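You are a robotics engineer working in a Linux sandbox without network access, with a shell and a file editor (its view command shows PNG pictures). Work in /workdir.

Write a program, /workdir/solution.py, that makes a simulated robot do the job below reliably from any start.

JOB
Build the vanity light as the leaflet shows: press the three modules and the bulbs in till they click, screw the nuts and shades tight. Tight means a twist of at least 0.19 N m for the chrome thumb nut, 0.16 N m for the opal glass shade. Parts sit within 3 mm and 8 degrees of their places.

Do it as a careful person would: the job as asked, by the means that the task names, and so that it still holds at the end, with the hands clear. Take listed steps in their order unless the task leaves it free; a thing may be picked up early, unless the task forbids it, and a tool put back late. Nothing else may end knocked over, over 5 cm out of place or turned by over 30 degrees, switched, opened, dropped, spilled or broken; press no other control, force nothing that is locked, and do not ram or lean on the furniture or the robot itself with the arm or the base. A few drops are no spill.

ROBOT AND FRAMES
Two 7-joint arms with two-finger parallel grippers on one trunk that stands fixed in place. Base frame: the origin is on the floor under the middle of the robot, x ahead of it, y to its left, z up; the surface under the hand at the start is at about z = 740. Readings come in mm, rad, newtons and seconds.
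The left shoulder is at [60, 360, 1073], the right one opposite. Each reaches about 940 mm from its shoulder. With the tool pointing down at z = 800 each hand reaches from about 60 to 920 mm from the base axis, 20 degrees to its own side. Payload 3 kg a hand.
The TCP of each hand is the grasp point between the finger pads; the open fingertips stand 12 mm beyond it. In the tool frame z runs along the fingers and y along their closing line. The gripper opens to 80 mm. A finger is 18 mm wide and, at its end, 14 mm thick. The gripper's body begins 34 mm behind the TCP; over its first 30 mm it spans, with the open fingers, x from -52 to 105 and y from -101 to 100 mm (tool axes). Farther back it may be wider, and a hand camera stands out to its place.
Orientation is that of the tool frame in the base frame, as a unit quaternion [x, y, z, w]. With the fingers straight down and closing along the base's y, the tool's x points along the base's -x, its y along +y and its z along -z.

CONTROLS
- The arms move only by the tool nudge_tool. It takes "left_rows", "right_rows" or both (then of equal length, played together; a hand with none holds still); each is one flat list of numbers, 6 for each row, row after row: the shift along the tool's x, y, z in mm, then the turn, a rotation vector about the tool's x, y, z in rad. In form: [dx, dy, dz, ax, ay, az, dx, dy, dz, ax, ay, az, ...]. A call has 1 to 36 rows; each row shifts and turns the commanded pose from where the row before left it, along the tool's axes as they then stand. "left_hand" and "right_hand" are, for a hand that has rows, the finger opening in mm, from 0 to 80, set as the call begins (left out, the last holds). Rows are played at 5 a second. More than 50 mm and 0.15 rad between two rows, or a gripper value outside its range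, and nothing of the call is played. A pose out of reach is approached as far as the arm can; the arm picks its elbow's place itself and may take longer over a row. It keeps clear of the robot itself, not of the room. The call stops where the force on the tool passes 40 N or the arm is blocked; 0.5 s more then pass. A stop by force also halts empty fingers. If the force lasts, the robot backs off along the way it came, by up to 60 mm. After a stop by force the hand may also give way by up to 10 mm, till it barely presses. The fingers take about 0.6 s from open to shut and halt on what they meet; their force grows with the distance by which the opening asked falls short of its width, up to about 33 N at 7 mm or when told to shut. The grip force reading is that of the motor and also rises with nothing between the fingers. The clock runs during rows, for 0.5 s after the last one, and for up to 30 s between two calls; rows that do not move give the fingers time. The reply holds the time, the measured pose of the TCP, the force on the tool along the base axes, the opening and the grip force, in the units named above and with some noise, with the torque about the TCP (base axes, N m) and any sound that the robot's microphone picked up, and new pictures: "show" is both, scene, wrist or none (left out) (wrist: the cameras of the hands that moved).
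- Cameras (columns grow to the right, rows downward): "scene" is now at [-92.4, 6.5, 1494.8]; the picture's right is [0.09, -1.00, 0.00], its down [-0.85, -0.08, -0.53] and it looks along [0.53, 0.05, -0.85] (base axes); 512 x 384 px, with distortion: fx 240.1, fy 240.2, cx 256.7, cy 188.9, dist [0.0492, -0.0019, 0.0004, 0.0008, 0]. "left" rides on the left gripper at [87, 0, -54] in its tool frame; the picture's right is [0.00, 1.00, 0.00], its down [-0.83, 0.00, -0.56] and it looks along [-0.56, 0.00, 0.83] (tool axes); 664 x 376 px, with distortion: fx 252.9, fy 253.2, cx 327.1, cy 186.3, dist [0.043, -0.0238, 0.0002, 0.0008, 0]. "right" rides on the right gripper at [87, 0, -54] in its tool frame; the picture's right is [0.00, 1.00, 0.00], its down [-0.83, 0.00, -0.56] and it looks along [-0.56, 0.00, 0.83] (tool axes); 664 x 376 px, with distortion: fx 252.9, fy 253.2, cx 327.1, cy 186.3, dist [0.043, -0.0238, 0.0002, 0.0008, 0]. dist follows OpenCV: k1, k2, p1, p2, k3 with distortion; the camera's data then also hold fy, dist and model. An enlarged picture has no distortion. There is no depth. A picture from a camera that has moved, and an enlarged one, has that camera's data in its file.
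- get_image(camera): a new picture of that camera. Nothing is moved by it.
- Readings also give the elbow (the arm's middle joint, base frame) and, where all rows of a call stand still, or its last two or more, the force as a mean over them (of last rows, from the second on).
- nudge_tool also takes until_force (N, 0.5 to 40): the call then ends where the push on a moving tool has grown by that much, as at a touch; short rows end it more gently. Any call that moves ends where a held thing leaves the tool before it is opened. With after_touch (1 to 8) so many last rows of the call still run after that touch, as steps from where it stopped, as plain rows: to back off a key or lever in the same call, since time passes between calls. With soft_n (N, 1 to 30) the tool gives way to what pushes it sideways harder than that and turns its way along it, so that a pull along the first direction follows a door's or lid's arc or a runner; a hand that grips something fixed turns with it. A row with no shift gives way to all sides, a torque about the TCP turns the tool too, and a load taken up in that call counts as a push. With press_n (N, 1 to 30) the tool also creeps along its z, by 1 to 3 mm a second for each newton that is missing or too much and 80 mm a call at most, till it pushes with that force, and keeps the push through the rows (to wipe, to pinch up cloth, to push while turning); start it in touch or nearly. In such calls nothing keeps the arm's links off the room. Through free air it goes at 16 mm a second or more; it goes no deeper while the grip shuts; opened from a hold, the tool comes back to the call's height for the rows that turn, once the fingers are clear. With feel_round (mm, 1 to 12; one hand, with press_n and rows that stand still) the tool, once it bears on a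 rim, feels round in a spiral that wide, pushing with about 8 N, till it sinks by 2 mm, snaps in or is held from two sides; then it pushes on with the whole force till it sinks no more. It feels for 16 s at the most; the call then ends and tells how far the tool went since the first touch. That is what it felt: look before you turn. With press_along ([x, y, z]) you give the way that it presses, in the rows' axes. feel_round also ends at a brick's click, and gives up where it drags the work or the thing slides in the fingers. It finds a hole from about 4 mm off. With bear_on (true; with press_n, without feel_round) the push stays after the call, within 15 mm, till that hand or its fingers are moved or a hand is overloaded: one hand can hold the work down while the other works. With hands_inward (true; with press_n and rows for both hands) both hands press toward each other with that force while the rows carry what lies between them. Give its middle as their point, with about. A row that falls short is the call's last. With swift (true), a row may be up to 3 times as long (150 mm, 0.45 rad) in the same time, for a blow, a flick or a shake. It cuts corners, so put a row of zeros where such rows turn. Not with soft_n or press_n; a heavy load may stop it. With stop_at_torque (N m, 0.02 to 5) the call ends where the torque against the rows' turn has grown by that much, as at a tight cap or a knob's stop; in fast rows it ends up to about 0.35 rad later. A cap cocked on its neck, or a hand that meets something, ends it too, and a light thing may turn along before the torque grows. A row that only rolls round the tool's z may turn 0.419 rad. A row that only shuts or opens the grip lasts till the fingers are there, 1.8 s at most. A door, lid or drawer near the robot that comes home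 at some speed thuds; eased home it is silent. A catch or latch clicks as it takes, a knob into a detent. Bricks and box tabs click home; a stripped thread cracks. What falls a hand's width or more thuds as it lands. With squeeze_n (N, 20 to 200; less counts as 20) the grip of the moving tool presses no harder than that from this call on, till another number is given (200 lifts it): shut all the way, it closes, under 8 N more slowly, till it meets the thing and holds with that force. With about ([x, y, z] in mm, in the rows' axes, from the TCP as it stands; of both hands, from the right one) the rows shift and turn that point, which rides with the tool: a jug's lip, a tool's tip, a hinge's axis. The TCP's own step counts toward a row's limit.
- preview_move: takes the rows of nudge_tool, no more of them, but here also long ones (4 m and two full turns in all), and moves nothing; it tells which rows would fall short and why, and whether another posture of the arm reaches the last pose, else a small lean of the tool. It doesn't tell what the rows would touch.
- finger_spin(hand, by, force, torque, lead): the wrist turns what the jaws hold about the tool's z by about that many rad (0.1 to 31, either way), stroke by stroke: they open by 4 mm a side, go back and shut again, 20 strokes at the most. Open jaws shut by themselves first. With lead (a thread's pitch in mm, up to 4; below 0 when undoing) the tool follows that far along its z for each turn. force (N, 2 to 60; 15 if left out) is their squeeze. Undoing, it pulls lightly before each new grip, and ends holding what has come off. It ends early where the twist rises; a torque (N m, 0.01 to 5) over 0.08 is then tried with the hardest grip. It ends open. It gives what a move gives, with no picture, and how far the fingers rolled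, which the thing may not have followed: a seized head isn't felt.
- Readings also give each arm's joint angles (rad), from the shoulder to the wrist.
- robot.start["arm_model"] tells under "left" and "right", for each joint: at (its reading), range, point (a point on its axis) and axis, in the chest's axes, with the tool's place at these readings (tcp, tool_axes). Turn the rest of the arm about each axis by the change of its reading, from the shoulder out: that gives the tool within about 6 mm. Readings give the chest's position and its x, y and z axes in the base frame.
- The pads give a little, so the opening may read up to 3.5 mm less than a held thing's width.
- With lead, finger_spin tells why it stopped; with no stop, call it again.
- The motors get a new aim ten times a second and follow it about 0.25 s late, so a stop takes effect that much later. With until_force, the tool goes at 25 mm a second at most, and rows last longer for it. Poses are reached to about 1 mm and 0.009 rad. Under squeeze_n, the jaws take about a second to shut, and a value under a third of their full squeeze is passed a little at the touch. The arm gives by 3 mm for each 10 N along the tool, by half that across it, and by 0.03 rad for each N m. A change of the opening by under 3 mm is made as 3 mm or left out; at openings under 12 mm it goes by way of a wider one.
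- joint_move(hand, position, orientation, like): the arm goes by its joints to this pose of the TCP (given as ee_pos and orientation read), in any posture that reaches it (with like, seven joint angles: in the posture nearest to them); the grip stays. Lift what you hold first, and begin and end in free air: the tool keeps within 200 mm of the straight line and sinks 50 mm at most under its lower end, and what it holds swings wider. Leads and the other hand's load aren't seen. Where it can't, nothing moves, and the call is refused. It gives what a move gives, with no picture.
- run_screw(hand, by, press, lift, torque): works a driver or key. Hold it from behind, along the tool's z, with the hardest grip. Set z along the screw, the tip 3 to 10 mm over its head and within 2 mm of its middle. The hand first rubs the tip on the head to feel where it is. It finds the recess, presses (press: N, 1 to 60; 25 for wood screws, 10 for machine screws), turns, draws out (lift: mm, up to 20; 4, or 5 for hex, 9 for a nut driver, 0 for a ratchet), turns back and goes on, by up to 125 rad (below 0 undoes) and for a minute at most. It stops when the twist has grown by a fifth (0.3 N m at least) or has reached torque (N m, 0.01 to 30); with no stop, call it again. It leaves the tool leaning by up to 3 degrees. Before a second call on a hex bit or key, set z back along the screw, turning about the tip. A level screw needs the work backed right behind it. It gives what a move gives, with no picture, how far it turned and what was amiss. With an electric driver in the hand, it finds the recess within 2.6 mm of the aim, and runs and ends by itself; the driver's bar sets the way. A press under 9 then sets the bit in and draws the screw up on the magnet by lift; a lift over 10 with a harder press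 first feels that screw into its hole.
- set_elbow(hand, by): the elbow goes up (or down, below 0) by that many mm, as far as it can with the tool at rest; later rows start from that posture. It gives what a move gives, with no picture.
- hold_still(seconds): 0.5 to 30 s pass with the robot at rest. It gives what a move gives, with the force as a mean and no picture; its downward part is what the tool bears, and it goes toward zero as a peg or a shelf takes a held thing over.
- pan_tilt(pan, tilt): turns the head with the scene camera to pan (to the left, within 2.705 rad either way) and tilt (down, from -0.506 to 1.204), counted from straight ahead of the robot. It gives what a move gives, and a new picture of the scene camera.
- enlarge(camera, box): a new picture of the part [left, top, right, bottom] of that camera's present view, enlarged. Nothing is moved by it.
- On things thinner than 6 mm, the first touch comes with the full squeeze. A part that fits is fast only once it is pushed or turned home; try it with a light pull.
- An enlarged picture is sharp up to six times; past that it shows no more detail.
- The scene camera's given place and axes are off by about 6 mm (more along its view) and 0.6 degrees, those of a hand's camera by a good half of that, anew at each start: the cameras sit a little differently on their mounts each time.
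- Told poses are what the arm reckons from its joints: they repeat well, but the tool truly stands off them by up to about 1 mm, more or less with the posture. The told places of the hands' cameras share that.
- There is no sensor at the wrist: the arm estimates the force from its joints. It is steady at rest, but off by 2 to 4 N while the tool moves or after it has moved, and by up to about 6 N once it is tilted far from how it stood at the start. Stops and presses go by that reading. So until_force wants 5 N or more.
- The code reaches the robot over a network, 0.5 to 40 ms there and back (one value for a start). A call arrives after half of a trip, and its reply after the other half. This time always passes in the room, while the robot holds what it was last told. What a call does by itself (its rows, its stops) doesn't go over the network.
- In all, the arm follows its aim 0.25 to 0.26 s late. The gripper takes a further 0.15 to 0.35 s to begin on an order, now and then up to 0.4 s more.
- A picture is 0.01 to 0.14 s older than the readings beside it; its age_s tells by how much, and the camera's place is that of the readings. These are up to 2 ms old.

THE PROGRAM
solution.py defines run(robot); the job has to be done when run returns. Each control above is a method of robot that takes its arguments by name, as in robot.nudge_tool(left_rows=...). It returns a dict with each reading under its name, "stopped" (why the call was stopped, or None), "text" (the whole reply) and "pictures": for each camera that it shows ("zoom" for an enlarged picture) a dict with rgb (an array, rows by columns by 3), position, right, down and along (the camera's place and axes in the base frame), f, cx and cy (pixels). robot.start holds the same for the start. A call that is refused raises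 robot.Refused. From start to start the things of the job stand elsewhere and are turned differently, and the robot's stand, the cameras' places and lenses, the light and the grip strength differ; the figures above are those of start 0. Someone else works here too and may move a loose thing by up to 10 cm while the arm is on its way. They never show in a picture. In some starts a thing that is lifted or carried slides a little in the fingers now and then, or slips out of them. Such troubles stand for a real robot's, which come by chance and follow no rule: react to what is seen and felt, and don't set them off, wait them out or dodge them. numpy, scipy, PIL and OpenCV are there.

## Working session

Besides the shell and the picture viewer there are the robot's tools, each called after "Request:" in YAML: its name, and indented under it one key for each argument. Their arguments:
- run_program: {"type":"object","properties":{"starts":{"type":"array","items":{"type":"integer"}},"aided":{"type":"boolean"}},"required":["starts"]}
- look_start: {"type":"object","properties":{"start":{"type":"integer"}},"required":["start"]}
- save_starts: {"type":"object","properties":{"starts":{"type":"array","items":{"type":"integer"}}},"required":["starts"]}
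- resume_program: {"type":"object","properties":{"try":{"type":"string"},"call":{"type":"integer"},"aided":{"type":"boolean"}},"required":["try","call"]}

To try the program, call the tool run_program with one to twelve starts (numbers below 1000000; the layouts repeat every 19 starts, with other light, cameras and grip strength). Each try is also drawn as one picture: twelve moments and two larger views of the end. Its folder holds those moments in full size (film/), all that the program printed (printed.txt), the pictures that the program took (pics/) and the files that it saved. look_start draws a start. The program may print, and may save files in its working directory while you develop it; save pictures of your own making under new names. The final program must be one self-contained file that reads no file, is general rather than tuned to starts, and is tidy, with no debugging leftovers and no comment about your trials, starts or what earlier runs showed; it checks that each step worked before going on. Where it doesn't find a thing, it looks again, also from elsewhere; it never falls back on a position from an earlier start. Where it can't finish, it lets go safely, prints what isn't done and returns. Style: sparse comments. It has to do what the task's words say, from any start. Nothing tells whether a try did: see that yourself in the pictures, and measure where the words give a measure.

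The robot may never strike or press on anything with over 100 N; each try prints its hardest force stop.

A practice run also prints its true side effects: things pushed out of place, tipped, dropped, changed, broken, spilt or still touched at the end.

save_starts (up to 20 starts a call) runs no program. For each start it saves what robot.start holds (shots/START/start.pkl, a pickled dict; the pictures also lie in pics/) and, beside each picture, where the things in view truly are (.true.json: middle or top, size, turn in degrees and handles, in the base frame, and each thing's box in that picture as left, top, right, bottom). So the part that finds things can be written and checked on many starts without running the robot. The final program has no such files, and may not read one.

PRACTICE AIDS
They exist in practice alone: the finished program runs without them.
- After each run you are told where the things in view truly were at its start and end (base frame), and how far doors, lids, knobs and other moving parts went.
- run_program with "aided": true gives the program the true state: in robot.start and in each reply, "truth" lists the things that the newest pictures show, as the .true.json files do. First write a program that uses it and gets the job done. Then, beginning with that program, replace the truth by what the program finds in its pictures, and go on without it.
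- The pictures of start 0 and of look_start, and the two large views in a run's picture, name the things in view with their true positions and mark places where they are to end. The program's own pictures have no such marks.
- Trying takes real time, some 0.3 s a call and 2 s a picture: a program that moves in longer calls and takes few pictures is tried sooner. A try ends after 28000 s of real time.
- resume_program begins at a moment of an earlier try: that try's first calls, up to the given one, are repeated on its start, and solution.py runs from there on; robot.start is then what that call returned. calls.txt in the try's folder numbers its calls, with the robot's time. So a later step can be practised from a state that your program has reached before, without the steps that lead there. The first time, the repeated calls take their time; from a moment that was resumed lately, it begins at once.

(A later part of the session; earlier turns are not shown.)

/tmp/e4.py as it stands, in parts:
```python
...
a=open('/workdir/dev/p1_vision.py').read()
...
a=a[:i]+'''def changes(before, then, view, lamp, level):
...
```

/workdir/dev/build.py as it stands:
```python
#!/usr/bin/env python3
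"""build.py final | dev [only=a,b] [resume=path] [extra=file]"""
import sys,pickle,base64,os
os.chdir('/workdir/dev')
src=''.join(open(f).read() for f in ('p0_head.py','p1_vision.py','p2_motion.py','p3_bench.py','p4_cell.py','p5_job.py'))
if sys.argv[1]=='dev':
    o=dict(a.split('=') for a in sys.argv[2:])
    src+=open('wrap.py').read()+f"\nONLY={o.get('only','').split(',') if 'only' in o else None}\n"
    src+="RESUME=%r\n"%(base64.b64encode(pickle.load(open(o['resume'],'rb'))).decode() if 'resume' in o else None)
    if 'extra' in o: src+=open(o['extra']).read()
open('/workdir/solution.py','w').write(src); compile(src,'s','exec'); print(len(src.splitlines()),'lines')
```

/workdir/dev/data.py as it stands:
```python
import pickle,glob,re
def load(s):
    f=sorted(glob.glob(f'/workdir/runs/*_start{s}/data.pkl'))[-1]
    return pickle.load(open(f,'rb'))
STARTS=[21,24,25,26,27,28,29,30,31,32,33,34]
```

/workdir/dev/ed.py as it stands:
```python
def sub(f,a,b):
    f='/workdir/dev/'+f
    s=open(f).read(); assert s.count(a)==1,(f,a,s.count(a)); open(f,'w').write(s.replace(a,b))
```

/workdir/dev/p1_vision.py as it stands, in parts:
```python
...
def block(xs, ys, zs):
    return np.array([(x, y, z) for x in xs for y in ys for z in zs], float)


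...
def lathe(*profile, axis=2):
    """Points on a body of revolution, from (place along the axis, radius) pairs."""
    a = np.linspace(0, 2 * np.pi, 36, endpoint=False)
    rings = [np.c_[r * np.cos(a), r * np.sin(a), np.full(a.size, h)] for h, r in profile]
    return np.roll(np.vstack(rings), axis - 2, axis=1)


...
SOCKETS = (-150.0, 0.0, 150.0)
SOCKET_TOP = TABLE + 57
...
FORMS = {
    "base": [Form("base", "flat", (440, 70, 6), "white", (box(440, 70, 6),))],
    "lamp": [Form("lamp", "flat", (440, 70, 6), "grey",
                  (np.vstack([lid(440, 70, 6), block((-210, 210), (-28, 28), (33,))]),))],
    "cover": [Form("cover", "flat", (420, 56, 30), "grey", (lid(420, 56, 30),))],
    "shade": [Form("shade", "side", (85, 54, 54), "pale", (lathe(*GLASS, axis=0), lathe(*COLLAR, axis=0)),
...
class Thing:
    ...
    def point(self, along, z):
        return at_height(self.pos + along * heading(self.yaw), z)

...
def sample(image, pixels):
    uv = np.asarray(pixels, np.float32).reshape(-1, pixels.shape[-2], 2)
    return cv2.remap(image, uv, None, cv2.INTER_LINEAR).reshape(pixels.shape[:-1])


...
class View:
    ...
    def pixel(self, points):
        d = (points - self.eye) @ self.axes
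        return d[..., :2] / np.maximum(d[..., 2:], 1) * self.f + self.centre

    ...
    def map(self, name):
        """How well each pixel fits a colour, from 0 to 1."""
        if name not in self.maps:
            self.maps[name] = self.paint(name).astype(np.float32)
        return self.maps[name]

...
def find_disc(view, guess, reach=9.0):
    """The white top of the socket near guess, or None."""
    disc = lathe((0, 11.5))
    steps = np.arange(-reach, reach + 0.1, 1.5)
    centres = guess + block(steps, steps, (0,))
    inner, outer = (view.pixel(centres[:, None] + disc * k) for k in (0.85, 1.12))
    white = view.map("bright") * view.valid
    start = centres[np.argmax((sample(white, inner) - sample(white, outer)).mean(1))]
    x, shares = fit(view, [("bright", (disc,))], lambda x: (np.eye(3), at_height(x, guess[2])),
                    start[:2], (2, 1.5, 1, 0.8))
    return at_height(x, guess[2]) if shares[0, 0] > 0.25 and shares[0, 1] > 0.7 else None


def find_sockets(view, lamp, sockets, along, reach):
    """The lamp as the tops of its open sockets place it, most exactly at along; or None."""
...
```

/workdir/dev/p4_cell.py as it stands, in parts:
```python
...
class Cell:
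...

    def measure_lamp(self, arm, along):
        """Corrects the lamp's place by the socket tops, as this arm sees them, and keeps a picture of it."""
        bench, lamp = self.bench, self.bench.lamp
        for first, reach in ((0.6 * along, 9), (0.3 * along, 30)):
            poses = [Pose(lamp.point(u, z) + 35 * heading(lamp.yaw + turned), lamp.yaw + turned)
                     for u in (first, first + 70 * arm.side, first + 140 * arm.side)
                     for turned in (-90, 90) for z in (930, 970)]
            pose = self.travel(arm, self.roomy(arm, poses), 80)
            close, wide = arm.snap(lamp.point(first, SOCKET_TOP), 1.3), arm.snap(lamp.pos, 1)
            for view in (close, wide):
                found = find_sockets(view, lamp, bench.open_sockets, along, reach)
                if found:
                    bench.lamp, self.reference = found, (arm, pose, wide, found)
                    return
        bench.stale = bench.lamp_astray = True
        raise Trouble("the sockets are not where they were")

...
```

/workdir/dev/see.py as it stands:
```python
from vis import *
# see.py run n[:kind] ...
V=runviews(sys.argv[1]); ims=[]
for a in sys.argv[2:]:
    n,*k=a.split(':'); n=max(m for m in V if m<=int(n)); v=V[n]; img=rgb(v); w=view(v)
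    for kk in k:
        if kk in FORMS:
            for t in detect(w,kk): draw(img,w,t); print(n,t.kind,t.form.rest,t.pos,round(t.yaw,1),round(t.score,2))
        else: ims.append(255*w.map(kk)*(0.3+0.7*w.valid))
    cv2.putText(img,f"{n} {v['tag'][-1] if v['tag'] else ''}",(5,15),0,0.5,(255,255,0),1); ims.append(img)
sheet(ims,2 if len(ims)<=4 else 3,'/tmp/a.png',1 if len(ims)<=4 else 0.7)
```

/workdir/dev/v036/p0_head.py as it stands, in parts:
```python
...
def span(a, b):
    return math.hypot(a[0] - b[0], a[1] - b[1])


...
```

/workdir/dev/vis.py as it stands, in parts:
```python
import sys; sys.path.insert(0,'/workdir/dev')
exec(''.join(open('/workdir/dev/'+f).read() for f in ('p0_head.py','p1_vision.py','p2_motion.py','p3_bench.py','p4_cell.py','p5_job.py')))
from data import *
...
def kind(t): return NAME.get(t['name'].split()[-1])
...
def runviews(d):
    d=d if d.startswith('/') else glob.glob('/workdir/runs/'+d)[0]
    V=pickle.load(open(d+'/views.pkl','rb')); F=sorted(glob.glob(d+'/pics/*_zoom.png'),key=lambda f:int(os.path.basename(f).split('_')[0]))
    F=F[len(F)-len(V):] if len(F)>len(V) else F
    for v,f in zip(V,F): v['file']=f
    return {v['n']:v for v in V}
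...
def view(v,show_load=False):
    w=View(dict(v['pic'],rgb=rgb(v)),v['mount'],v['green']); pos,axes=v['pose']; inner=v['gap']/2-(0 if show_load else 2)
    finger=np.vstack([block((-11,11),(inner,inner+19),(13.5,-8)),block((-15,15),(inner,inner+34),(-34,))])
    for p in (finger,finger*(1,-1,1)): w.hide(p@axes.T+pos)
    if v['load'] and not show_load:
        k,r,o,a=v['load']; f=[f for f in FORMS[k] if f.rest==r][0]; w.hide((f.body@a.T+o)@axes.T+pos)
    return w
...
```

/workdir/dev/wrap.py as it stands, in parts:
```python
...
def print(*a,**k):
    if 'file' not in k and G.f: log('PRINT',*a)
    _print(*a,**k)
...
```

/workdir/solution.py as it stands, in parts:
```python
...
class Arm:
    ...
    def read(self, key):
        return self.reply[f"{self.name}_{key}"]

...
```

```bash
cd /workdir/dev; python3 - <<'EOF'
from vis import *
V=runviews('038_start75')
for n in (1093,1094,1105,1108,1134,1135,1138,1139,1142,1168): print(n,V[n]['lamp'],V[n]['pose'][0])
for n,reach in ((1094,9),(1105,14),(1105,9),(1105,6)):
    v=V[n]; w=view(v); lamp=Thing(FORMS['base'][0],*V[1105]['lamp'])
    for u in (0,150):
        d=find_disc(w,lamp.point(u,SOCKET_TOP),reach); print(n,reach,u,None if d is None else d-lamp.point(u,SOCKET_TOP))
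EOF
python3 see.py 038_start75 1105:bright 1094:bright
```

```text
1093 (array([587.56, 111.25, 743.  ]), 91.60137287472334) [622.5 112.3 930.7]
1094 (array([587.56, 111.25, 743.  ]), 91.60137287472334) [622.5 112.3 930.7]
1105 (array([587.65, 110.97, 743.  ]), 91.62162074462012) [622.4 110.4 930.3]
1108 (array([600.53, 111.88, 743.  ]), 96.5287216090742) [ 676.2  320.9 1071.4]
1134 (array([600.53, 111.88, 743.  ]), 96.5287216090742) [635.1 115.6 929.4]
1135 (array([600.53, 111.88, 743.  ]), 96.5287216090742) [635.1 115.6 929.4]
1138 (array([600.53, 111.88, 743.  ]), 96.5287216090742) [635.  115.6 930.5]
1139 (array([600.53, 111.88, 743.  ]), 96.5287216090742) [635.  115.6 930.5]
1142 (array([600.53, 111.88, 743.  ]), 96.5287216090742) [ 635.7  381.3 1071.9]
1168 (array([587.26, 111.71, 743.  ]), np.float64(90.99660342638151)) [622.3 113.7 929.4]
1094 9 0 [-0.05  0.1   0.  ]
1094 9 150 [-0.01 -0.37  0.  ]
1105 14 0 [12.88  0.93  0.  ]
1105 14 150 [ 0.08 -0.08  0.  ]
1105 9 0 [-0.01  0.28  0.  ]
1105 9 150 [ 0.08 -0.08  0.  ]
1105 6 0 [-0.01  0.28  0.  ]
1105 6 150 [ 0.08 -0.08  0.  ]
```

View /tmp/a.png

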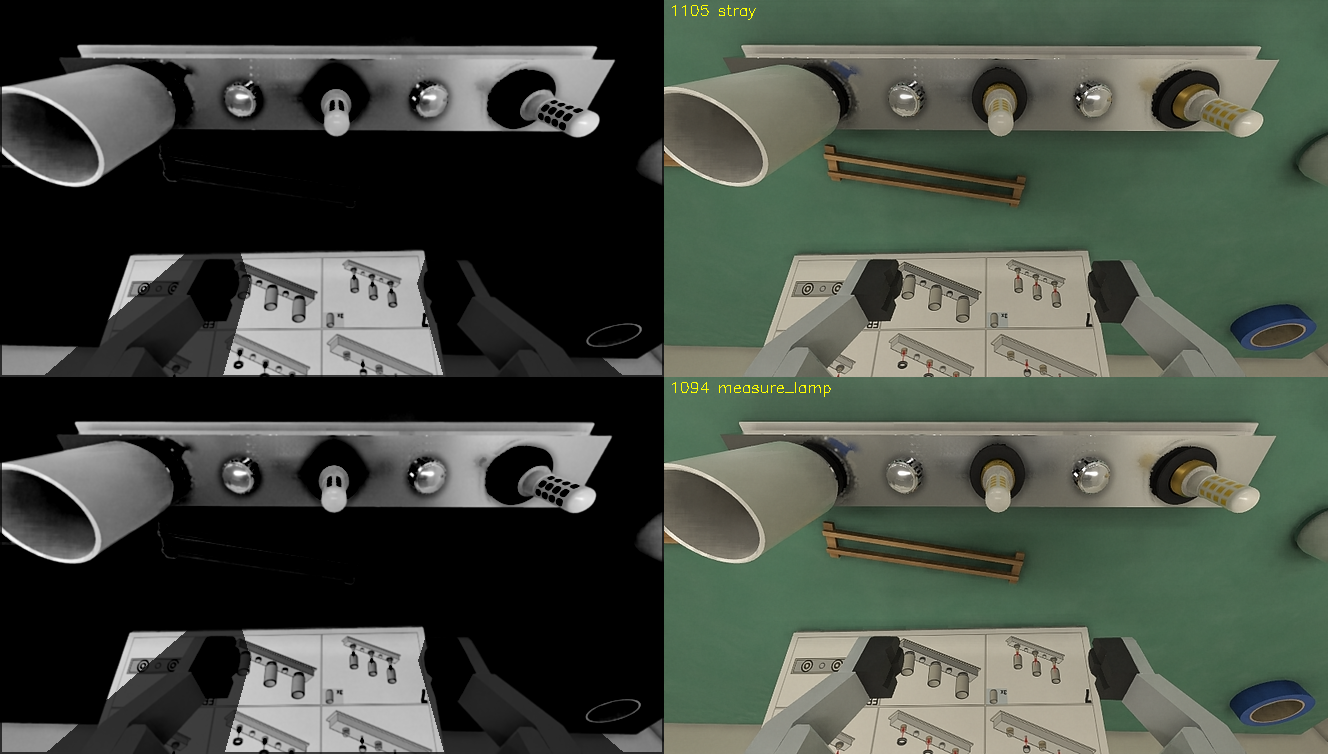

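```bash
cd /workdir/dev; cat > t26.py <<'EOF'
from vis import *
import random,collections
rnd=np.random.default_rng(0)
def start(view,guess,reach,k,zz=-4,r=13):
    disc = lathe((0, 11.5))
    steps = np.arange(-reach, reach + 0.1, 1.5)
    centres = guess + block(steps, steps, (0,))
    inner, outer = (view.pixel(centres[:, None] + disc * q) for q in (0.85, 1.12))
    white = view.map("bright") * view.valid
    s=(sample(white, inner) - sample(white, outer)).mean(1)
    s=s+k*sample(view.map("yellow"),view.pixel(centres[:,None]+lathe((zz,r)))).mean(1)
    return centres[np.argmax(s)]
C=collections.Counter(); N=collections.Counter()
for d in sorted(glob.glob('/workdir/runs/038_start*')+glob.glob('/workdir/runs/035_start*')):
    V=runviews(d); keys=list(V)
    for i,n in enumerate(keys):
        v=V[n]
        if v['tag'][-1]!='measure_lamp' or rnd.random()>0.35: continue
        nxt=[V[m] for m in keys[i+1:] if V[m]['tag'][-1]!='measure_lamp']
        if not nxt or nxt[0]['tag'][-1]!='pick': continue
        lamp=Thing(FORMS['base'][0],*nxt[0]['lamp']); w=view(v)
        for u in SOCKETS:
            p=lamp.point(u,SOCKET_TOP); px=w.pixel(p)
            if not(30<px[0]<634 and 30<px[1]<346): continue
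            if any(kind(t)=='shade' and span(t['centre'],p)<20 for t in v['truth']): continue
            st='bulb' if any(kind(t)=='bulb' and span(t['centre'],p)<20 for t in v['truth']) else 'plain'
            g=p+np.r_[rnd.uniform(-8,8,2),0]; N[st]+=1
            for key in ((0,-4,13),(0.5,-4,13),(1,-4,13),(1,-7,12.5),(1,-2,13),(2,-4,13)):
                C[st,key]+=span(start(w,g,30,*key),p)>3
print(N); 
for k in sorted(C): print(k,C[k])
EOF
time python3 t26.py
```

```text
Traceback (most recent call last):
  File "/workdir/dev/t26.py", line 18, in <module>
    if v['tag'][-1]!='measure_lamp' or rnd.random()>0.35: continue
       ~~~~~~~~^^^^
IndexError: list index out of range

real	0m22.728s
user	0m22.250s
sys	0m0.164s
```

```bash
cd /workdir/dev; sed -i "s/v\['tag'\]\[-1\]/v['tag'][-1:]/; s/!='measure_lamp'/!=['measure_lamp']/g; s/V\[m\]\['tag'\]\[-1\]/V[m]['tag'][-1:]/; s/nxt\[0\]\['tag'\]\[-1\]!='pick'/nxt[0]['tag'][-1:]!=['pick']/" t26.py; time python3 t26.py
```

```text
Counter({'plain': 610, 'bulb': 225})
('bulb', (0, -4, 13)) 95
('bulb', (0.5, -4, 13)) 0
('bulb', (1, -7, 12.5)) 0
('bulb', (1, -4, 13)) 0
('bulb', (1, -2, 13)) 0
('bulb', (2, -4, 13)) 0
('plain', (0, -4, 13)) 2
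('plain', (0.5, -4, 13)) 0
('plain', (1, -7, 12.5)) 0
('plain', (1, -4, 13)) 0
('plain', (1, -2, 13)) 0
('plain', (2, -4, 13)) 20
real	0m43.173s
user	0m42.995s
sys	0m0.312s
```

```bash
cd /workdir/dev; python3 - <<'EOF'
from ed import sub
sub('p1_vision.py','''    """The white top of the socket near guess, or None."""
''','''    """The white top of the brass socket near guess, or None."""
''')
sub('p1_vision.py','''    start = centres[np.argmax((sample(white, inner) - sample(white, outer)).mean(1))]
''','''    brass = sample(view.map("yellow"), view.pixel(centres[:, None] + lathe((-4, 13))))
    start = centres[np.argmax((sample(white, inner) - sample(white, outer) + 0.7 * brass).mean(1))]
''')
EOF
cat > t27.py <<'EOF'
from vis import *
import collections
rnd=np.random.default_rng(1)
C=collections.Counter(); E=collections.defaultdict(list)
for d in sorted(glob.glob('/workdir/runs/038_start*')+glob.glob('/workdir/runs/031_start*')):
    V=runviews(d); keys=list(V)
    for i,n in enumerate(keys):
        v=V[n]
        if v['tag'][-1:]!=['measure_lamp'] or rnd.random()>0.4: continue
        nxt=[V[m] for m in keys[i+1:] if V[m]['tag'][-1:]!=['measure_lamp']]
        if not nxt or nxt[0]['tag'][-1:]!=['pick']: continue
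        lamp=Thing(FORMS['base'][0],*nxt[0]['lamp']); w=view(v)
        so=[u for u in SOCKETS if not any(kind(t)=='shade' and span(t['centre'],lamp.point(u,0))<20 for t in v['truth'])]
        if not so: continue
        st='bulb' if any(kind(t)=='bulb' and any(span(t['centre'],lamp.point(u,0))<20 for u in so) for t in v['truth']) else 'plain'
        for reach,off in ((9,3),(30,15)):
            g=replace(lamp,pos=lamp.pos+np.r_[rnd.uniform(-off,off,2),0])
            f=find_sockets(w,g,so,so[0],reach)
            C[st,reach,'none' if f is None else 'bad' if span(f.point(so[0],0),lamp.point(so[0],0))>2 else 'ok']+=1
for k in sorted(C): print(k,C[k])
EOF
time python3 t27.py
```

```text
('bulb', 9, 'ok') 66
('bulb', 30, 'ok') 66
('plain', 9, 'ok') 105
('plain', 30, 'ok') 105
real	0m10.747s
user	0m10.784s
sys	0m0.100s
```

```bash
cd /workdir/dev; ./build.py final; python3 - <<'EOF'
import ast,re,collections
s=open('/workdir/solution.py').read(); t=ast.parse(s)
words=collections.Counter(re.findall(r'[A-Za-z_]\w*',s))
for n in ast.walk(t):
    names=[]
    if isinstance(n,(ast.FunctionDef,ast.ClassDef)): names=[n.name]
    elif isinstance(n,ast.Name) and isinstance(n.ctx,ast.Store): names=[n.id]
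    elif isinstance(n,ast.Attribute) and isinstance(n.ctx,ast.Store): names=[n.attr]
    elif isinstance(n,ast.alias): names=[n.asname or n.name]
    elif isinstance(n,ast.arg): names=[n.arg]
    for x in names:
        if words[x]<2: print('unused',x)
for f in ast.walk(t):
    if isinstance(f,ast.FunctionDef):
        st={n.id for n in ast.walk(f) if isinstance(n,ast.Name) and isinstance(n.ctx,ast.Store)}|{a.arg for a in f.args.args}
        ld={n.id for n in ast.walk(f) if isinstance(n,ast.Name) and isinstance(n.ctx,ast.Load)}
        u=st-ld-{'_','self','cls'}
        if u: print(f.name,u)
print(max(map(len,s.splitlines())))
EOF
```

```text
1749 lines
unused run
120
```

Request:
run_program:
  starts: [78,79,80,81,82,83,85,86,87,88,89,90]

```text
start 78: the program ran to its end; ended at 1843 s after 872 calls; force stops 0; side effects: none; picture: runs/039_start78/film.png
truly, at the start (base frame, mm): lamp base middle [656.0, 48.0, 768.0], turned -95.0 degrees; chrome cover middle [534.0, 77.0, 755.0], turned -95.0 degrees; black seal ring middle [760.0, 122.0, 753.0], turned -86.0 degrees; black seal ring middle [765.0, 48.0, 753.0], turned -86.0 degrees; black seal ring middle [770.0, -26.0, 753.0], turned -86.0 degrees; black dimmer module middle [523.0, -197.0, 750.0], turned -179.0 degrees; red fuse carrier middle [496.0, -361.0, 748.0], turned -51.0 degrees; blue terminal block middle [817.0, -277.0, 749.0], turned -111.0 degrees; chrome thumb nut middle [793.0, -168.0, 748.0], turned 68.0 degrees; chrome thumb nut middle [590.0, 355.0, 748.0], turned 157.0 degrees; capsule bulb middle [439.0, -125.0, 748.0], turned -107.0 degrees; capsule bulb middle [588.0, -251.0, 748.0], turned -96.0 degrees; capsule bulb middle [444.0, -180.0, 748.0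], turned 54.0 degrees; opal glass shade middle [688.0, 354.0, 767.0], turned -12.0 degrees; opal glass shade middle [507.0, 380.0, 767.0], turned 153.0 degrees; opal glass shade middle [845.0, 381.0, 767.0], turned -19.0 degrees
truly, at the end (base frame, mm): lamp base middle [652.0, 48.0, 768.0], turned -95.0 degrees; chrome cover middle [653.0, 48.0, 761.0], turned -95.0 degrees; black seal ring middle [638.0, -102.0, 780.0], turned -91.0 degrees; black seal ring middle [652.0, 48.0, 780.0], turned -109.0 degrees; black seal ring middle [665.0, 197.0, 780.0], turned -89.0 degrees; black dimmer module middle [656.0, 90.0, 758.0], turned -95.0 degrees; blue terminal block middle [643.0, -60.0, 757.0], turned -95.0 degrees; chrome thumb nut middle [659.0, 123.0, 784.0], turned 47.0 degrees; chrome thumb nut middle [646.0, -26.0, 784.0], turned 155.0 degrees; capsule bulb middle [652.0, 48.0, 815.0], turned 84.0 degrees; capsule bulb middle [639.0, -101.0, 815.0], turned -95.0 degrees; opal glass shade middle [639.0, -101.0, 826.0], turned 96.0 degrees; opal glass shade middle [652.0, 48.0, 826.0], turned 130.0 degrees; opal glass shade middle [666.0, 198.0, 826.0], turned 119.0 degrees
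nut tightened to 0.37 N m
nut tightened to 0.32 N m
shade tightened to 0.27 N m
shade tightened to 0.49 N m
shade tightened to 0.26 N m
the vanity light is built

start 79: the program ran to its end; ended at 1924 s after 913 calls; force stops 0; side effects: none; picture: runs/039_start79/film.png
truly, at the start (base frame, mm): lamp base middle [543.0, 9.0, 768.0], turned -95.0 degrees; chrome cover middle [402.0, -12.0, 755.0], turned -89.0 degrees; black seal ring middle [667.0, 99.0, 753.0], turned -99.0 degrees; black seal ring middle [656.0, 26.0, 753.0], turned -99.0 degrees; black seal ring middle [644.0, -47.0, 753.0], turned -99.0 degrees; black dimmer module middle [673.0, -440.0, 750.0], turned 110.0 degrees; red fuse carrier middle [394.0, -425.0, 748.0], turned 124.0 degrees; blue terminal block middle [518.0, -409.0, 749.0], turned -91.0 degrees; chrome thumb nut middle [672.0, -311.0, 748.0], turned 158.0 degrees; chrome thumb nut middle [685.0, 335.0, 748.0], turned -175.0 degrees; capsule bulb middle [664.0, -223.0, 748.0], turned 14.0 degrees; capsule bulb middle [629.0, -149.0, 748.0], turned -70.0 degrees; capsule bulb middle [515.0, -264.0, 748.0], turned -164.0 degrees; opal glass shade middle [619.0, 433.0, 767.0], turned -169.0 degrees; opal glass shade middle [567.0, 318.0, 767.0], turned 0.0 degrees; opal glass shade middle [772.0, 274.0, 767.0], turned 78.0 degrees
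truly, at the end (base frame, mm): lamp base middle [540.0, 11.0, 768.0], turned -95.0 degrees; chrome cover middle [540.0, 11.0, 761.0], turned -95.0 degrees; black seal ring middle [553.0, 159.0, 780.0], turned -110.0 degrees; black seal ring middle [540.0, 10.0, 780.0], turned -135.0 degrees; black seal ring middle [526.0, -140.0, 780.0], turned -123.0 degrees; chrome thumb nut middle [546.0, 85.0, 784.0], turned 133.0 degrees; chrome thumb nut middle [533.0, -64.0, 784.0], turned -173.0 degrees; capsule bulb middle [553.0, 160.0, 815.0], turned -95.0 degrees; capsule bulb middle [527.0, -139.0, 815.0], turned -95.0 degrees; opal glass shade middle [540.0, 11.0, 826.0], turned 118.0 degrees; opal glass shade middle [553.0, 160.0, 826.0], turned 7.0 degrees; opal glass shade middle [527.0, -139.0, 826.0], turned 83.0 degrees
nut tightened to 0.38 N m
nut tightened to 0.42 N m
shade tightened to 0.56 N m
shade tightened to 0.36 N m
shade tightened to 0.26 N m
the vanity light is built

start 80: the program ran to its end; ended at 2060 s after 1043 calls; force stops 0; side effects: none; picture: runs/039_start80/film.png
truly, at the start (base frame, mm): lamp base middle [551.0, -102.0, 768.0], turned -92.0 degrees; chrome cover middle [411.0, -63.0, 755.0], turned 77.0 degrees; black seal ring middle [682.0, -25.0, 753.0], turned -103.0 degrees; black seal ring middle [666.0, -97.0, 753.0], turned -103.0 degrees; black seal ring middle [650.0, -169.0, 753.0], turned -103.0 degrees; black dimmer module middle [676.0, -398.0, 750.0], turned -119.0 degrees; red fuse carrier middle [463.0, -543.0, 748.0], turned 64.0 degrees; blue terminal block middle [394.0, -515.0, 749.0], turned 66.0 degrees; chrome thumb nut middle [410.0, -326.0, 748.0], turned -61.0 degrees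; chrome thumb nut middle [669.0, 86.0, 748.0], turned 120.0 degrees; capsule bulb middle [607.0, -582.0, 748.0], turned -106.0 degrees; capsule bulb middle [648.0, -308.0, 748.0], turned -122.0 degrees; capsule bulb middle [416.0, -398.0, 748.0], turned 89.0 degrees; opal glass shade middle [811.0, 143.0, 767.0], turned -50.0 degrees; opal glass shade middle [726.0, 294.0, 767.0], turned 134.0 degrees; opal glass shade middle [495.0, 262.0, 767.0], turned 106.0 degrees
truly, at the end (base frame, mm): lamp base middle [549.0, -100.0, 768.0], turned -92.0 degrees; chrome cover middle [549.0, -100.0, 761.0], turned 88.0 degrees; black seal ring middle [555.0, 50.0, 780.0], turned -104.0 degrees; black seal ring middle [549.0, -100.0, 780.0], turned -122.0 degrees; black seal ring middle [543.0, -250.0, 780.0], turned -98.0 degrees; chrome thumb nut middle [552.0, -25.0, 784.0], turned -33.0 degrees; chrome thumb nut middle [546.0, -175.0, 784.0], turned 126.0 degrees; capsule bulb middle [544.0, -250.0, 815.0], turned 89.0 degrees; capsule bulb middle [549.0, -100.0, 815.0], turned -93.0 degrees; opal glass shade middle [549.0, -100.0, 826.0], turned 172.0 degrees; opal glass shade middle [555.0, 50.0, 826.0], turned 126.0 degrees; opal glass shade middle [544.0, -250.0, 826.0], turned 151.0 degrees
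nut tightened to 0.29 N m
nut tightened to 0.31 N m
the ring slipped out of the fingers; trying again
the bulb slipped out of the fingers; trying again
shade tightened to 0.47 N m
shade tightened to 0.53 N m
the shade slipped out of the fingers; trying again
shade tightened to 0.54 N m
the vanity light is built

start 81: the program ran to its end; ended at 1804 s after 856 calls; force stops 0; side effects: none; picture: runs/039_start81/film.png
truly, at the start (base frame, mm): lamp base middle [528.0, 10.0, 768.0], turned -92.0 degrees; chrome cover middle [440.0, 0.0, 755.0], turned -90.0 degrees; black seal ring middle [702.0, 87.0, 753.0], turned -92.0 degrees; black seal ring middle [699.0, 13.0, 753.0], turned -92.0 degrees; black seal ring middle [697.0, -61.0, 753.0], turned -92.0 degrees; black dimmer module middle [447.0, -349.0, 750.0], turned -111.0 degrees; red fuse carrier middle [383.0, -132.0, 748.0], turned 95.0 degrees; blue terminal block middle [641.0, -144.0, 749.0], turned 83.0 degrees; chrome thumb nut middle [513.0, -363.0, 748.0], turned -149.0 degrees; chrome thumb nut middle [383.0, -5.0, 748.0], turned -179.0 degrees; capsule bulb middle [532.0, -414.0, 748.0], turned 0.0 degrees; capsule bulb middle [673.0, -377.0, 748.0], turned 122.0 degrees; capsule bulb middle [667.0, -227.0, 748.0], turned 26.0 degrees; opal glass shade middle [401.0, 328.0, 767.0], turned -84.0 degrees; opal glass shade middle [652.0, 206.0, 767.0], turned -164.0 degrees; opal glass shade middle [580.0, 423.0, 767.0], turned 36.0 degrees
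truly, at the end (base frame, mm): lamp base middle [526.0, 11.0, 768.0], turned -93.0 degrees; chrome cover middle [526.0, 11.0, 761.0], turned -93.0 degrees; black seal ring middle [518.0, -139.0, 780.0], turned -111.0 degrees; black seal ring middle [525.0, 10.0, 780.0], turned -110.0 degrees; black seal ring middle [533.0, 161.0, 780.0], turned -115.0 degrees; blue terminal block middle [521.0, -98.0, 757.0], turned 88.0 degrees; chrome thumb nut middle [529.0, 85.0, 784.0], turned -127.0 degrees; chrome thumb nut middle [522.0, -64.0, 784.0], turned 164.0 degrees; capsule bulb middle [519.0, -139.0, 815.0], turned -92.0 degrees; opal glass shade middle [526.0, 11.0, 826.0], turned -126.0 degrees; opal glass shade middle [519.0, -139.0, 826.0], turned 123.0 degrees; opal glass shade middle [533.0, 160.0, 826.0], turned -36.0 degrees
nut tightened to 0.34 N m
nut tightened to 0.33 N m
shade tightened to 0.30 N m
shade tightened to 0.43 N m
shade tightened to 0.41 N m
the vanity light is built

start 82: the program ran to its end; ended at 1834 s after 859 calls; force stops 0; side effects: none; picture: runs/039_start82/film.png
truly, at the start (base frame, mm): lamp base middle [525.0, -45.0, 768.0], turned -90.0 degrees; chrome cover middle [374.0, -81.0, 755.0], turned -88.0 degrees; black seal ring middle [609.0, -11.0, 753.0], turned -91.0 degrees; black seal ring middle [607.0, -85.0, 753.0], turned -91.0 degrees; black seal ring middle [605.0, -159.0, 753.0], turned -91.0 degrees; black dimmer module middle [429.0, -398.0, 750.0], turned -16.0 degrees; red fuse carrier middle [632.0, -406.0, 748.0], turned 55.0 degrees; blue terminal block middle [439.0, -326.0, 749.0], turned 37.0 degrees; chrome thumb nut middle [559.0, -524.0, 748.0], turned -62.0 degrees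; chrome thumb nut middle [309.0, 42.0, 748.0], turned -100.0 degrees; capsule bulb middle [492.0, -352.0, 748.0], turned -85.0 degrees; capsule bulb middle [458.0, -163.0, 748.0], turned -92.0 degrees; capsule bulb middle [347.0, -452.0, 748.0], turned 66.0 degrees; opal glass shade middle [686.0, 211.0, 767.0], turned -46.0 degrees; opal glass shade middle [713.0, 311.0, 767.0], turned 178.0 degrees; opal glass shade middle [533.0, 369.0, 767.0], turned 38.0 degrees
truly, at the end (base frame, mm): lamp base middle [521.0, -46.0, 768.0], turned -91.0 degrees; chrome cover middle [522.0, -47.0, 761.0], turned -91.0 degrees; black seal ring middle [523.0, 104.0, 780.0], turned -104.0 degrees; black seal ring middle [522.0, -47.0, 780.0], turned -65.0 degrees; black seal ring middle [521.0, -197.0, 780.0], turned -94.0 degrees; red fuse carrier middle [521.0, -88.0, 758.0], turned -90.0 degrees; chrome thumb nut middle [522.0, 29.0, 784.0], turned -76.0 degrees; chrome thumb nut middle [521.0, -121.0, 784.0], turned -112.0 degrees; capsule bulb middle [521.0, -46.0, 815.0], turned -91.0 degrees; capsule bulb middle [520.0, -196.0, 815.0], turned 91.0 degrees; opal glass shade middle [520.0, -196.0, 826.0], turned 88.0 degrees; opal glass shade middle [523.0, 104.0, 826.0], turned 140.0 degrees; opal glass shade middle [521.0, -46.0, 826.0], turned 32.0 degrees
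nut tightened to 0.31 N m
nut tightened to 0.29 N m
shade tightened to 0.67 N m
shade tightened to 0.32 N m
shade tightened to 0.34 N m
the vanity light is built

start 83: the program ran to its end; ended at 1923 s after 926 calls; force stops 0; side effects: none; picture: runs/039_start83/film.png
truly, at the start (base frame, mm): lamp base middle [455.0, 50.0, 768.0], turned -90.0 degrees; chrome cover middle [314.0, 33.0, 755.0], turned 74.0 degrees; black seal ring middle [549.0, 101.0, 753.0], turned -89.0 degrees; black seal ring middle [550.0, 27.0, 753.0], turned -89.0 degrees; black seal ring middle [552.0, -47.0, 753.0], turned -89.0 degrees; black dimmer module middle [401.0, -373.0, 750.0], turned -166.0 degrees; red fuse carrier middle [405.0, -213.0, 748.0], turned -28.0 degrees; blue terminal block middle [301.0, -355.0, 749.0], turned -50.0 degrees; chrome thumb nut middle [446.0, -449.0, 748.0], turned -155.0 degrees; chrome thumb nut middle [745.0, 304.0, 748.0], turned 159.0 degrees; capsule bulb middle [463.0, -275.0, 751.0], turned -151.0 degrees; capsule bulb middle [242.0, -298.0, 748.0], turned -64.0 degrees; capsule bulb middle [365.0, -270.0, 748.0], turned -136.0 degrees; opal glass shade middle [489.0, 361.0, 767.0], turned 91.0 degrees; opal glass shade middle [280.0, 300.0, 767.0], turned 178.0 degrees; opal glass shade middle [388.0, 443.0, 767.0], turned 141.0 degrees
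truly, at the end (base frame, mm): lamp base middle [450.0, 50.0, 768.0], turned -90.0 degrees; chrome cover middle [450.0, 50.0, 761.0], turned 91.0 degrees; black seal ring middle [451.0, -100.0, 780.0], turned -83.0 degrees; black seal ring middle [450.0, 50.0, 780.0], turned -88.0 degrees; black seal ring middle [450.0, 201.0, 780.0], turned -77.0 degrees; chrome thumb nut middle [450.0, 125.0, 784.0], turned -164.0 degrees; chrome thumb nut middle [450.0, -25.0, 784.0], turned -146.0 degrees; capsule bulb middle [451.0, -100.0, 815.0], turned 88.0 degrees; opal glass shade middle [451.0, -100.0, 826.0], turned -98.0 degrees; opal glass shade middle [450.0, 50.0, 826.0], turned -132.0 degrees; opal glass shade middle [450.0, 200.0, 826.0], turned 85.0 degrees
nut tightened to 0.28 N m
nut tightened to 0.33 N m
shade tightened to 0.28 N m
shade tightened to 0.51 N m
shade tightened to 0.36 N m
the vanity light is built

start 85: the program ran to its end; ended at 2019 s after 998 calls; force stops 0; side effects: none; picture: runs/039_start85/film.png
truly, at the start (base frame, mm): lamp base middle [603.0, 117.0, 768.0], turned -91.0 degrees; chrome cover middle [513.0, 59.0, 755.0], turned -89.0 degrees; black seal ring middle [709.0, 51.0, 753.0], turned -81.0 degrees; black seal ring middle [720.0, -22.0, 753.0], turned -81.0 degrees; black seal ring middle [732.0, -95.0, 753.0], turned -81.0 degrees; black dimmer module middle [770.0, -249.0, 750.0], turned 59.0 degrees; red fuse carrier middle [423.0, -150.0, 748.0], turned 158.0 degrees; blue terminal block middle [582.0, -374.0, 749.0], turned 105.0 degrees; chrome thumb nut middle [414.0, -22.0, 748.0], turned 156.0 degrees; chrome thumb nut middle [443.0, 184.0, 748.0], turned -16.0 degrees; capsule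 bulb middle [420.0, -301.0, 748.0], turned -79.0 degrees; capsule bulb middle [517.0, -274.0, 748.0], turned -51.0 degrees; capsule bulb middle [473.0, -213.0, 748.0], turned -153.0 degrees; opal glass shade middle [742.0, 250.0, 767.0], turned -32.0 degrees; opal glass shade middle [722.0, 417.0, 767.0], turned 43.0 degrees; opal glass shade middle [619.0, 438.0, 767.0], turned -86.0 degrees
truly, at the end (base frame, mm): lamp base middle [601.0, 116.0, 768.0], turned -91.0 degrees; chrome cover middle [600.0, 116.0, 761.0], turned -91.0 degrees; black seal ring middle [597.0, -34.0, 780.0], turned -80.0 degrees; black seal ring middle [601.0, 116.0, 780.0], turned -106.0 degrees; black seal ring middle [604.0, 267.0, 780.0], turned -75.0 degrees; black dimmer module middle [602.0, 158.0, 758.0], turned 89.0 degrees; chrome thumb nut middle [602.0, 191.0, 784.0], turned 135.0 degrees; chrome thumb nut middle [599.0, 41.0, 784.0], turned -34.0 degrees; opal glass shade middle [598.0, -34.0, 826.0], turned -137.0 degrees; opal glass shade middle [604.0, 266.0, 826.0], turned 90.0 degrees; opal glass shade middle [601.0, 116.0, 826.0], turned -126.0 degrees
the fingers did not close on the fuse; trying again
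nut tightened to 0.38 N m
nut tightened to 0.35 N m
the bulb has shifted in the fingers; trying again
shade tightened to 0.28 N m
shade tightened to 0.33 N m
shade tightened to 0.40 N m
the vanity light is built

start 86: the program ran to its end; ended at 2005 s after 942 calls; force stops 0; side effects: none; picture: runs/039_start86/film.png
truly, at the start (base frame, mm): lamp base middle [670.0, -52.0, 768.0], turned -92.0 degrees; chrome cover middle [547.0, -83.0, 755.0], turned 98.0 degrees; black seal ring middle [776.0, 42.0, 753.0], turned -96.0 degrees; black seal ring middle [767.0, -32.0, 753.0], turned -96.0 degrees; black seal ring middle [759.0, -105.0, 753.0], turned -96.0 degrees; black dimmer module middle [522.0, -370.0, 750.0], turned -178.0 degrees; red fuse carrier middle [760.0, -215.0, 748.0], turned -62.0 degrees; blue terminal block middle [460.0, -290.0, 749.0], turned -88.0 degrees; chrome thumb nut middle [456.0, -169.0, 748.0], turned -58.0 degrees; chrome thumb nut middle [774.0, 259.0, 748.0], turned 24.0 degrees; capsule bulb middle [624.0, -368.0, 748.0], turned -127.0 degrees; capsule bulb middle [845.0, -368.0, 748.0], turned 165.0 degrees; capsule bulb middle [494.0, -430.0, 748.0], turned 17.0 degrees; opal glass shade middle [661.0, 382.0, 767.0], turned -15.0 degrees; opal glass shade middle [527.0, 221.0, 767.0], turned -126.0 degrees; opal glass shade middle [580.0, 420.0, 767.0], turned 177.0 degrees
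truly, at the end (base frame, mm): lamp base middle [668.0, -52.0, 768.0], turned -92.0 degrees; chrome cover middle [667.0, -52.0, 761.0], turned 88.0 degrees; black seal ring middle [674.0, 98.0, 780.0], turned -117.0 degrees; black seal ring middle [669.0, -52.0, 780.0], turned -135.0 degrees; black seal ring middle [663.0, -201.0, 780.0], turned -152.0 degrees; red fuse carrier middle [667.0, -94.0, 758.0], turned -92.0 degrees; chrome thumb nut middle [671.0, 23.0, 784.0], turned -75.0 degrees; chrome thumb nut middle [666.0, -127.0, 784.0], turned -5.0 degrees; capsule bulb middle [668.0, -52.0, 815.0], turned -92.0 degrees; opal glass shade middle [668.0, -52.0, 826.0], turned -142.0 degrees; opal glass shade middle [663.0, -202.0, 826.0], turned -137.0 degrees; opal glass shade middle [674.0, 98.0, 826.0], turned 150.0 degrees
nut tightened to 0.34 N m
nut tightened to 0.31 N m
shade tightened to 0.27 N m
shade tightened to 0.32 N m
shade tightened to 0.35 N m
the vanity light is built

start 87: the program ran to its end; ended at 2323 s after 1223 calls; force stops 0; side effects: lb shade on the floor; picture: runs/039_start87/film.png
truly, at the start (base frame, mm): lamp base middle [647.0, -58.0, 768.0], turned -89.0 degrees; chrome cover middle [558.0, -71.0, 755.0], turned -91.0 degrees; black seal ring middle [795.0, -8.0, 753.0], turned -94.0 degrees; black seal ring middle [790.0, -81.0, 753.0], turned -94.0 degrees; black seal ring middle [785.0, -155.0, 753.0], turned -94.0 degrees; black dimmer module middle [478.0, -292.0, 750.0], turned 34.0 degrees; red fuse carrier middle [638.0, -405.0, 748.0], turned -142.0 degrees; blue terminal block middle [816.0, -471.0, 749.0], turned 118.0 degrees; chrome thumb nut middle [602.0, -541.0, 748.0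], turned 143.0 degrees; chrome thumb nut middle [805.0, 80.0, 748.0], turned -11.0 degrees; capsule bulb middle [740.0, -249.0, 748.0], turned 130.0 degrees; capsule bulb middle [575.0, -457.0, 748.0], turned -121.0 degrees; capsule bulb middle [489.0, -459.0, 748.0], turned 162.0 degrees; opal glass shade middle [711.0, 289.0, 767.0], turned -98.0 degrees; opal glass shade middle [529.0, 366.0, 767.0], turned -84.0 degrees; opal glass shade middle [604.0, 224.0, 767.0], turned 163.0 degrees
truly, at the end (base frame, mm): lamp base middle [646.0, -58.0, 768.0], turned -90.0 degrees; chrome cover middle [646.0, -59.0, 761.0], turned -90.0 degrees; black seal ring middle [645.0, 91.0, 780.0], turned -93.0 degrees; black seal ring middle [647.0, -209.0, 780.0], turned -115.0 degrees; black seal ring middle [646.0, -59.0, 780.0], turned -125.0 degrees; blue terminal block middle [647.0, -167.0, 757.0], turned 90.0 degrees; chrome thumb nut middle [646.0, 17.0, 784.0], turned 133.0 degrees; chrome thumb nut middle [646.0, -133.0, 784.0], turned -178.0 degrees; capsule bulb middle [647.0, -208.0, 815.0], turned 90.0 degrees; capsule bulb middle [645.0, 92.0, 815.0], turned -90.0 degrees; opal glass shade middle [646.0, -58.0, 826.0], turned -139.0 degrees; opal glass shade middle [1033.0, 668.0, 27.0], turned -96.0 degrees; opal glass shade middle [647.0, -208.0, 826.0], turned -36.0 degrees
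nut tightened to 0.31 N m
nut tightened to 0.29 N m
the ring slipped out of the fingers; trying again
the right hand met something as it rose; trying again
the shade slipped out of the fingers; trying again
shade tightened to 0.36 N m
shade tightened to 0.32 N m
no shade is in sight; trying again
no shade is in sight; trying again
no shade is in sight; trying again
no shade is in sight; trying again
no shade is in sight; trying again
no shade is in sight; trying again
no shade is in sight; trying again
no shade is in sight; trying again
no shade is in sight; trying again
no shade is in sight; trying again
not fitted: shade

start 88: the program ran to its end; ended at 1779 s after 855 calls; force stops 0; side effects: none; picture: runs/039_start88/film.png
truly, at the start (base frame, mm): lamp base middle [546.0, 86.0, 768.0], turned -89.0 degrees; chrome cover middle [430.0, 116.0, 755.0], turned 91.0 degrees; black seal ring middle [656.0, 118.0, 753.0], turned -76.0 degrees; black seal ring middle [675.0, 47.0, 753.0], turned -76.0 degrees; black seal ring middle [693.0, -25.0, 753.0], turned -76.0 degrees; black dimmer module middle [370.0, -385.0, 750.0], turned 179.0 degrees; red fuse carrier middle [368.0, -191.0, 748.0], turned 53.0 degrees; blue terminal block middle [707.0, -421.0, 749.0], turned -99.0 degrees; chrome thumb nut middle [672.0, -105.0, 748.0], turned -167.0 degrees; chrome thumb nut middle [501.0, 340.0, 748.0], turned 146.0 degrees; capsule bulb middle [459.0, -391.0, 748.0], turned 84.0 degrees; capsule bulb middle [698.0, -275.0, 748.0], turned 38.0 degrees; capsule bulb middle [612.0, -111.0, 748.0], turned -87.0 degrees; opal glass shade middle [675.0, 447.0, 767.0], turned -126.0 degrees; opal glass shade middle [526.0, 478.0, 767.0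], turned 118.0 degrees; opal glass shade middle [661.0, 242.0, 767.0], turned -45.0 degrees
truly, at the end (base frame, mm): lamp base middle [544.0, 86.0, 768.0], turned -89.0 degrees; chrome cover middle [544.0, 85.0, 761.0], turned 91.0 degrees; black seal ring middle [547.0, -64.0, 780.0], turned -113.0 degrees; black seal ring middle [545.0, 85.0, 780.0], turned -73.0 degrees; black seal ring middle [541.0, 235.0, 780.0], turned -75.0 degrees; chrome thumb nut middle [543.0, 161.0, 784.0], turned 151.0 degrees; chrome thumb nut middle [545.0, 11.0, 784.0], turned -179.0 degrees; capsule bulb middle [544.0, 86.0, 815.0], turned -90.0 degrees; capsule bulb middle [547.0, -64.0, 815.0], turned -89.0 degrees; opal glass shade middle [544.0, 86.0, 826.0], turned -104.0 degrees; opal glass shade middle [541.0, 235.0, 826.0], turned 125.0 degrees; opal glass shade middle [547.0, -64.0, 826.0], turned -145.0 degrees
nut tightened to 0.36 N m
nut tightened to 0.33 N m
shade tightened to 0.48 N m
shade tightened to 0.40 N m
shade tightened to 0.31 N m
the vanity light is built

start 89: the program ran to its end; ended at 1845 s after 891 calls; force stops 1, the hardest at 40 N; side effects: none; picture: runs/039_start89/film.png
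truly, at the start (base frame, mm): lamp base middle [516.0, 72.0, 768.0], turned -92.0 degrees; chrome cover middle [392.0, 73.0, 755.0], turned 87.0 degrees; black seal ring middle [645.0, 62.0, 753.0], turned -95.0 degrees; black seal ring middle [638.0, -12.0, 753.0], turned -95.0 degrees; black seal ring middle [632.0, -85.0, 753.0], turned -95.0 degrees; black dimmer module middle [346.0, -409.0, 750.0], turned 34.0 degrees; red fuse carrier middle [622.0, -308.0, 748.0], turned 42.0 degrees; blue terminal block middle [330.0, -271.0, 749.0], turned 36.0 degrees; chrome thumb nut middle [619.0, -170.0, 748.0], turned 50.0 degrees; chrome thumb nut middle [318.0, 191.0, 748.0], turned 116.0 degrees; capsule bulb middle [641.0, -410.0, 748.0], turned 81.0 degrees; capsule bulb middle [437.0, -402.0, 748.0], turned 48.0 degrees; capsule bulb middle [368.0, -185.0, 748.0], turned -118.0 degrees; opal glass shade middle [334.0, 354.0, 767.0], turned -79.0 degrees; opal glass shade middle [633.0, 362.0, 767.0], turned 37.0 degrees; opal glass shade middle [532.0, 499.0, 767.0], turned 34.0 degrees
truly, at the end (base frame, mm): lamp base middle [514.0, 72.0, 768.0], turned -92.0 degrees; chrome cover middle [514.0, 72.0, 761.0], turned 88.0 degrees; black seal ring middle [519.0, 222.0, 780.0], turned -126.0 degrees; black seal ring middle [515.0, 72.0, 780.0], turned -100.0 degrees; black seal ring middle [509.0, -79.0, 780.0], turned -90.0 degrees; red fuse carrier middle [513.0, 30.0, 758.0], turned -92.0 degrees; chrome thumb nut middle [511.0, -3.0, 784.0], turned 36.0 degrees; chrome thumb nut middle [517.0, 147.0, 784.0], turned 62.0 degrees; capsule bulb middle [508.0, -78.0, 815.0], turned 88.0 degrees; opal glass shade middle [514.0, 72.0, 826.0], turned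 -117.0 degrees; opal glass shade middle [508.0, -78.0, 826.0], turned 56.0 degrees; opal glass shade middle [520.0, 222.0, 826.0], turned -42.0 degrees
nut tightened to 0.30 N m
nut tightened to 0.29 N m
shade tightened to 0.27 N m
shade tightened to 0.63 N m
shade tightened to 0.34 N m
the vanity light is built

start 90: the program ran to its end; ended at 1801 s after 863 calls; force stops 0; side effects: none; picture: runs/039_start90/film.png
truly, at the start (base frame, mm): lamp base middle [534.0, 33.0, 768.0], turned -89.0 degrees; chrome cover middle [380.0, 199.0, 755.0], turned -94.0 degrees; black seal ring middle [638.0, 21.0, 753.0], turned -80.0 degrees; black seal ring middle [651.0, -52.0, 753.0], turned -80.0 degrees; black seal ring middle [664.0, -125.0, 753.0], turned -80.0 degrees; black dimmer module middle [404.0, -141.0, 750.0], turned -55.0 degrees; red fuse carrier middle [655.0, -363.0, 748.0], turned 57.0 degrees; blue terminal block middle [376.0, -350.0, 749.0], turned -135.0 degrees; chrome thumb nut middle [391.0, -58.0, 748.0], turned -55.0 degrees; chrome thumb nut middle [626.0, 300.0, 748.0], turned -49.0 degrees; capsule bulb middle [461.0, -419.0, 748.0], turned -46.0 degrees; capsule bulb middle [595.0, -230.0, 750.0], turned 18.0 degrees; capsule bulb middle [659.0, -417.0, 748.0], turned -177.0 degrees; opal glass shade middle [687.0, 206.0, 782.0], turned -91.0 degrees; opal glass shade middle [647.0, 388.0, 767.0], turned 22.0 degrees; opal glass shade middle [509.0, 377.0, 767.0], turned 50.0 degrees
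truly, at the end (base frame, mm): lamp base middle [531.0, 34.0, 768.0], turned -90.0 degrees; chrome cover middle [531.0, 33.0, 761.0], turned -90.0 degrees; black seal ring middle [531.0, -116.0, 780.0], turned -79.0 degrees; black seal ring middle [530.0, 33.0, 780.0], turned -64.0 degrees; black seal ring middle [530.0, 183.0, 780.0], turned -83.0 degrees; chrome thumb nut middle [531.0, -41.0, 784.0], turned -66.0 degrees; chrome thumb nut middle [530.0, 109.0, 784.0], turned 8.0 degrees; capsule bulb middle [531.0, -116.0, 815.0], turned -89.0 degrees; opal glass shade middle [531.0, -116.0, 826.0], turned -99.0 degrees; opal glass shade middle [530.0, 184.0, 826.0], turned 74.0 degrees; opal glass shade middle [531.0, 34.0, 826.0], turned 104.0 degrees
the cover slipped out of the fingers; trying again
nut tightened to 0.41 N m
nut tightened to 0.32 N m
shade tightened to 0.29 N m
shade tightened to 0.40 N m
shade tightened to 0.34 N m
the vanity light is built
```

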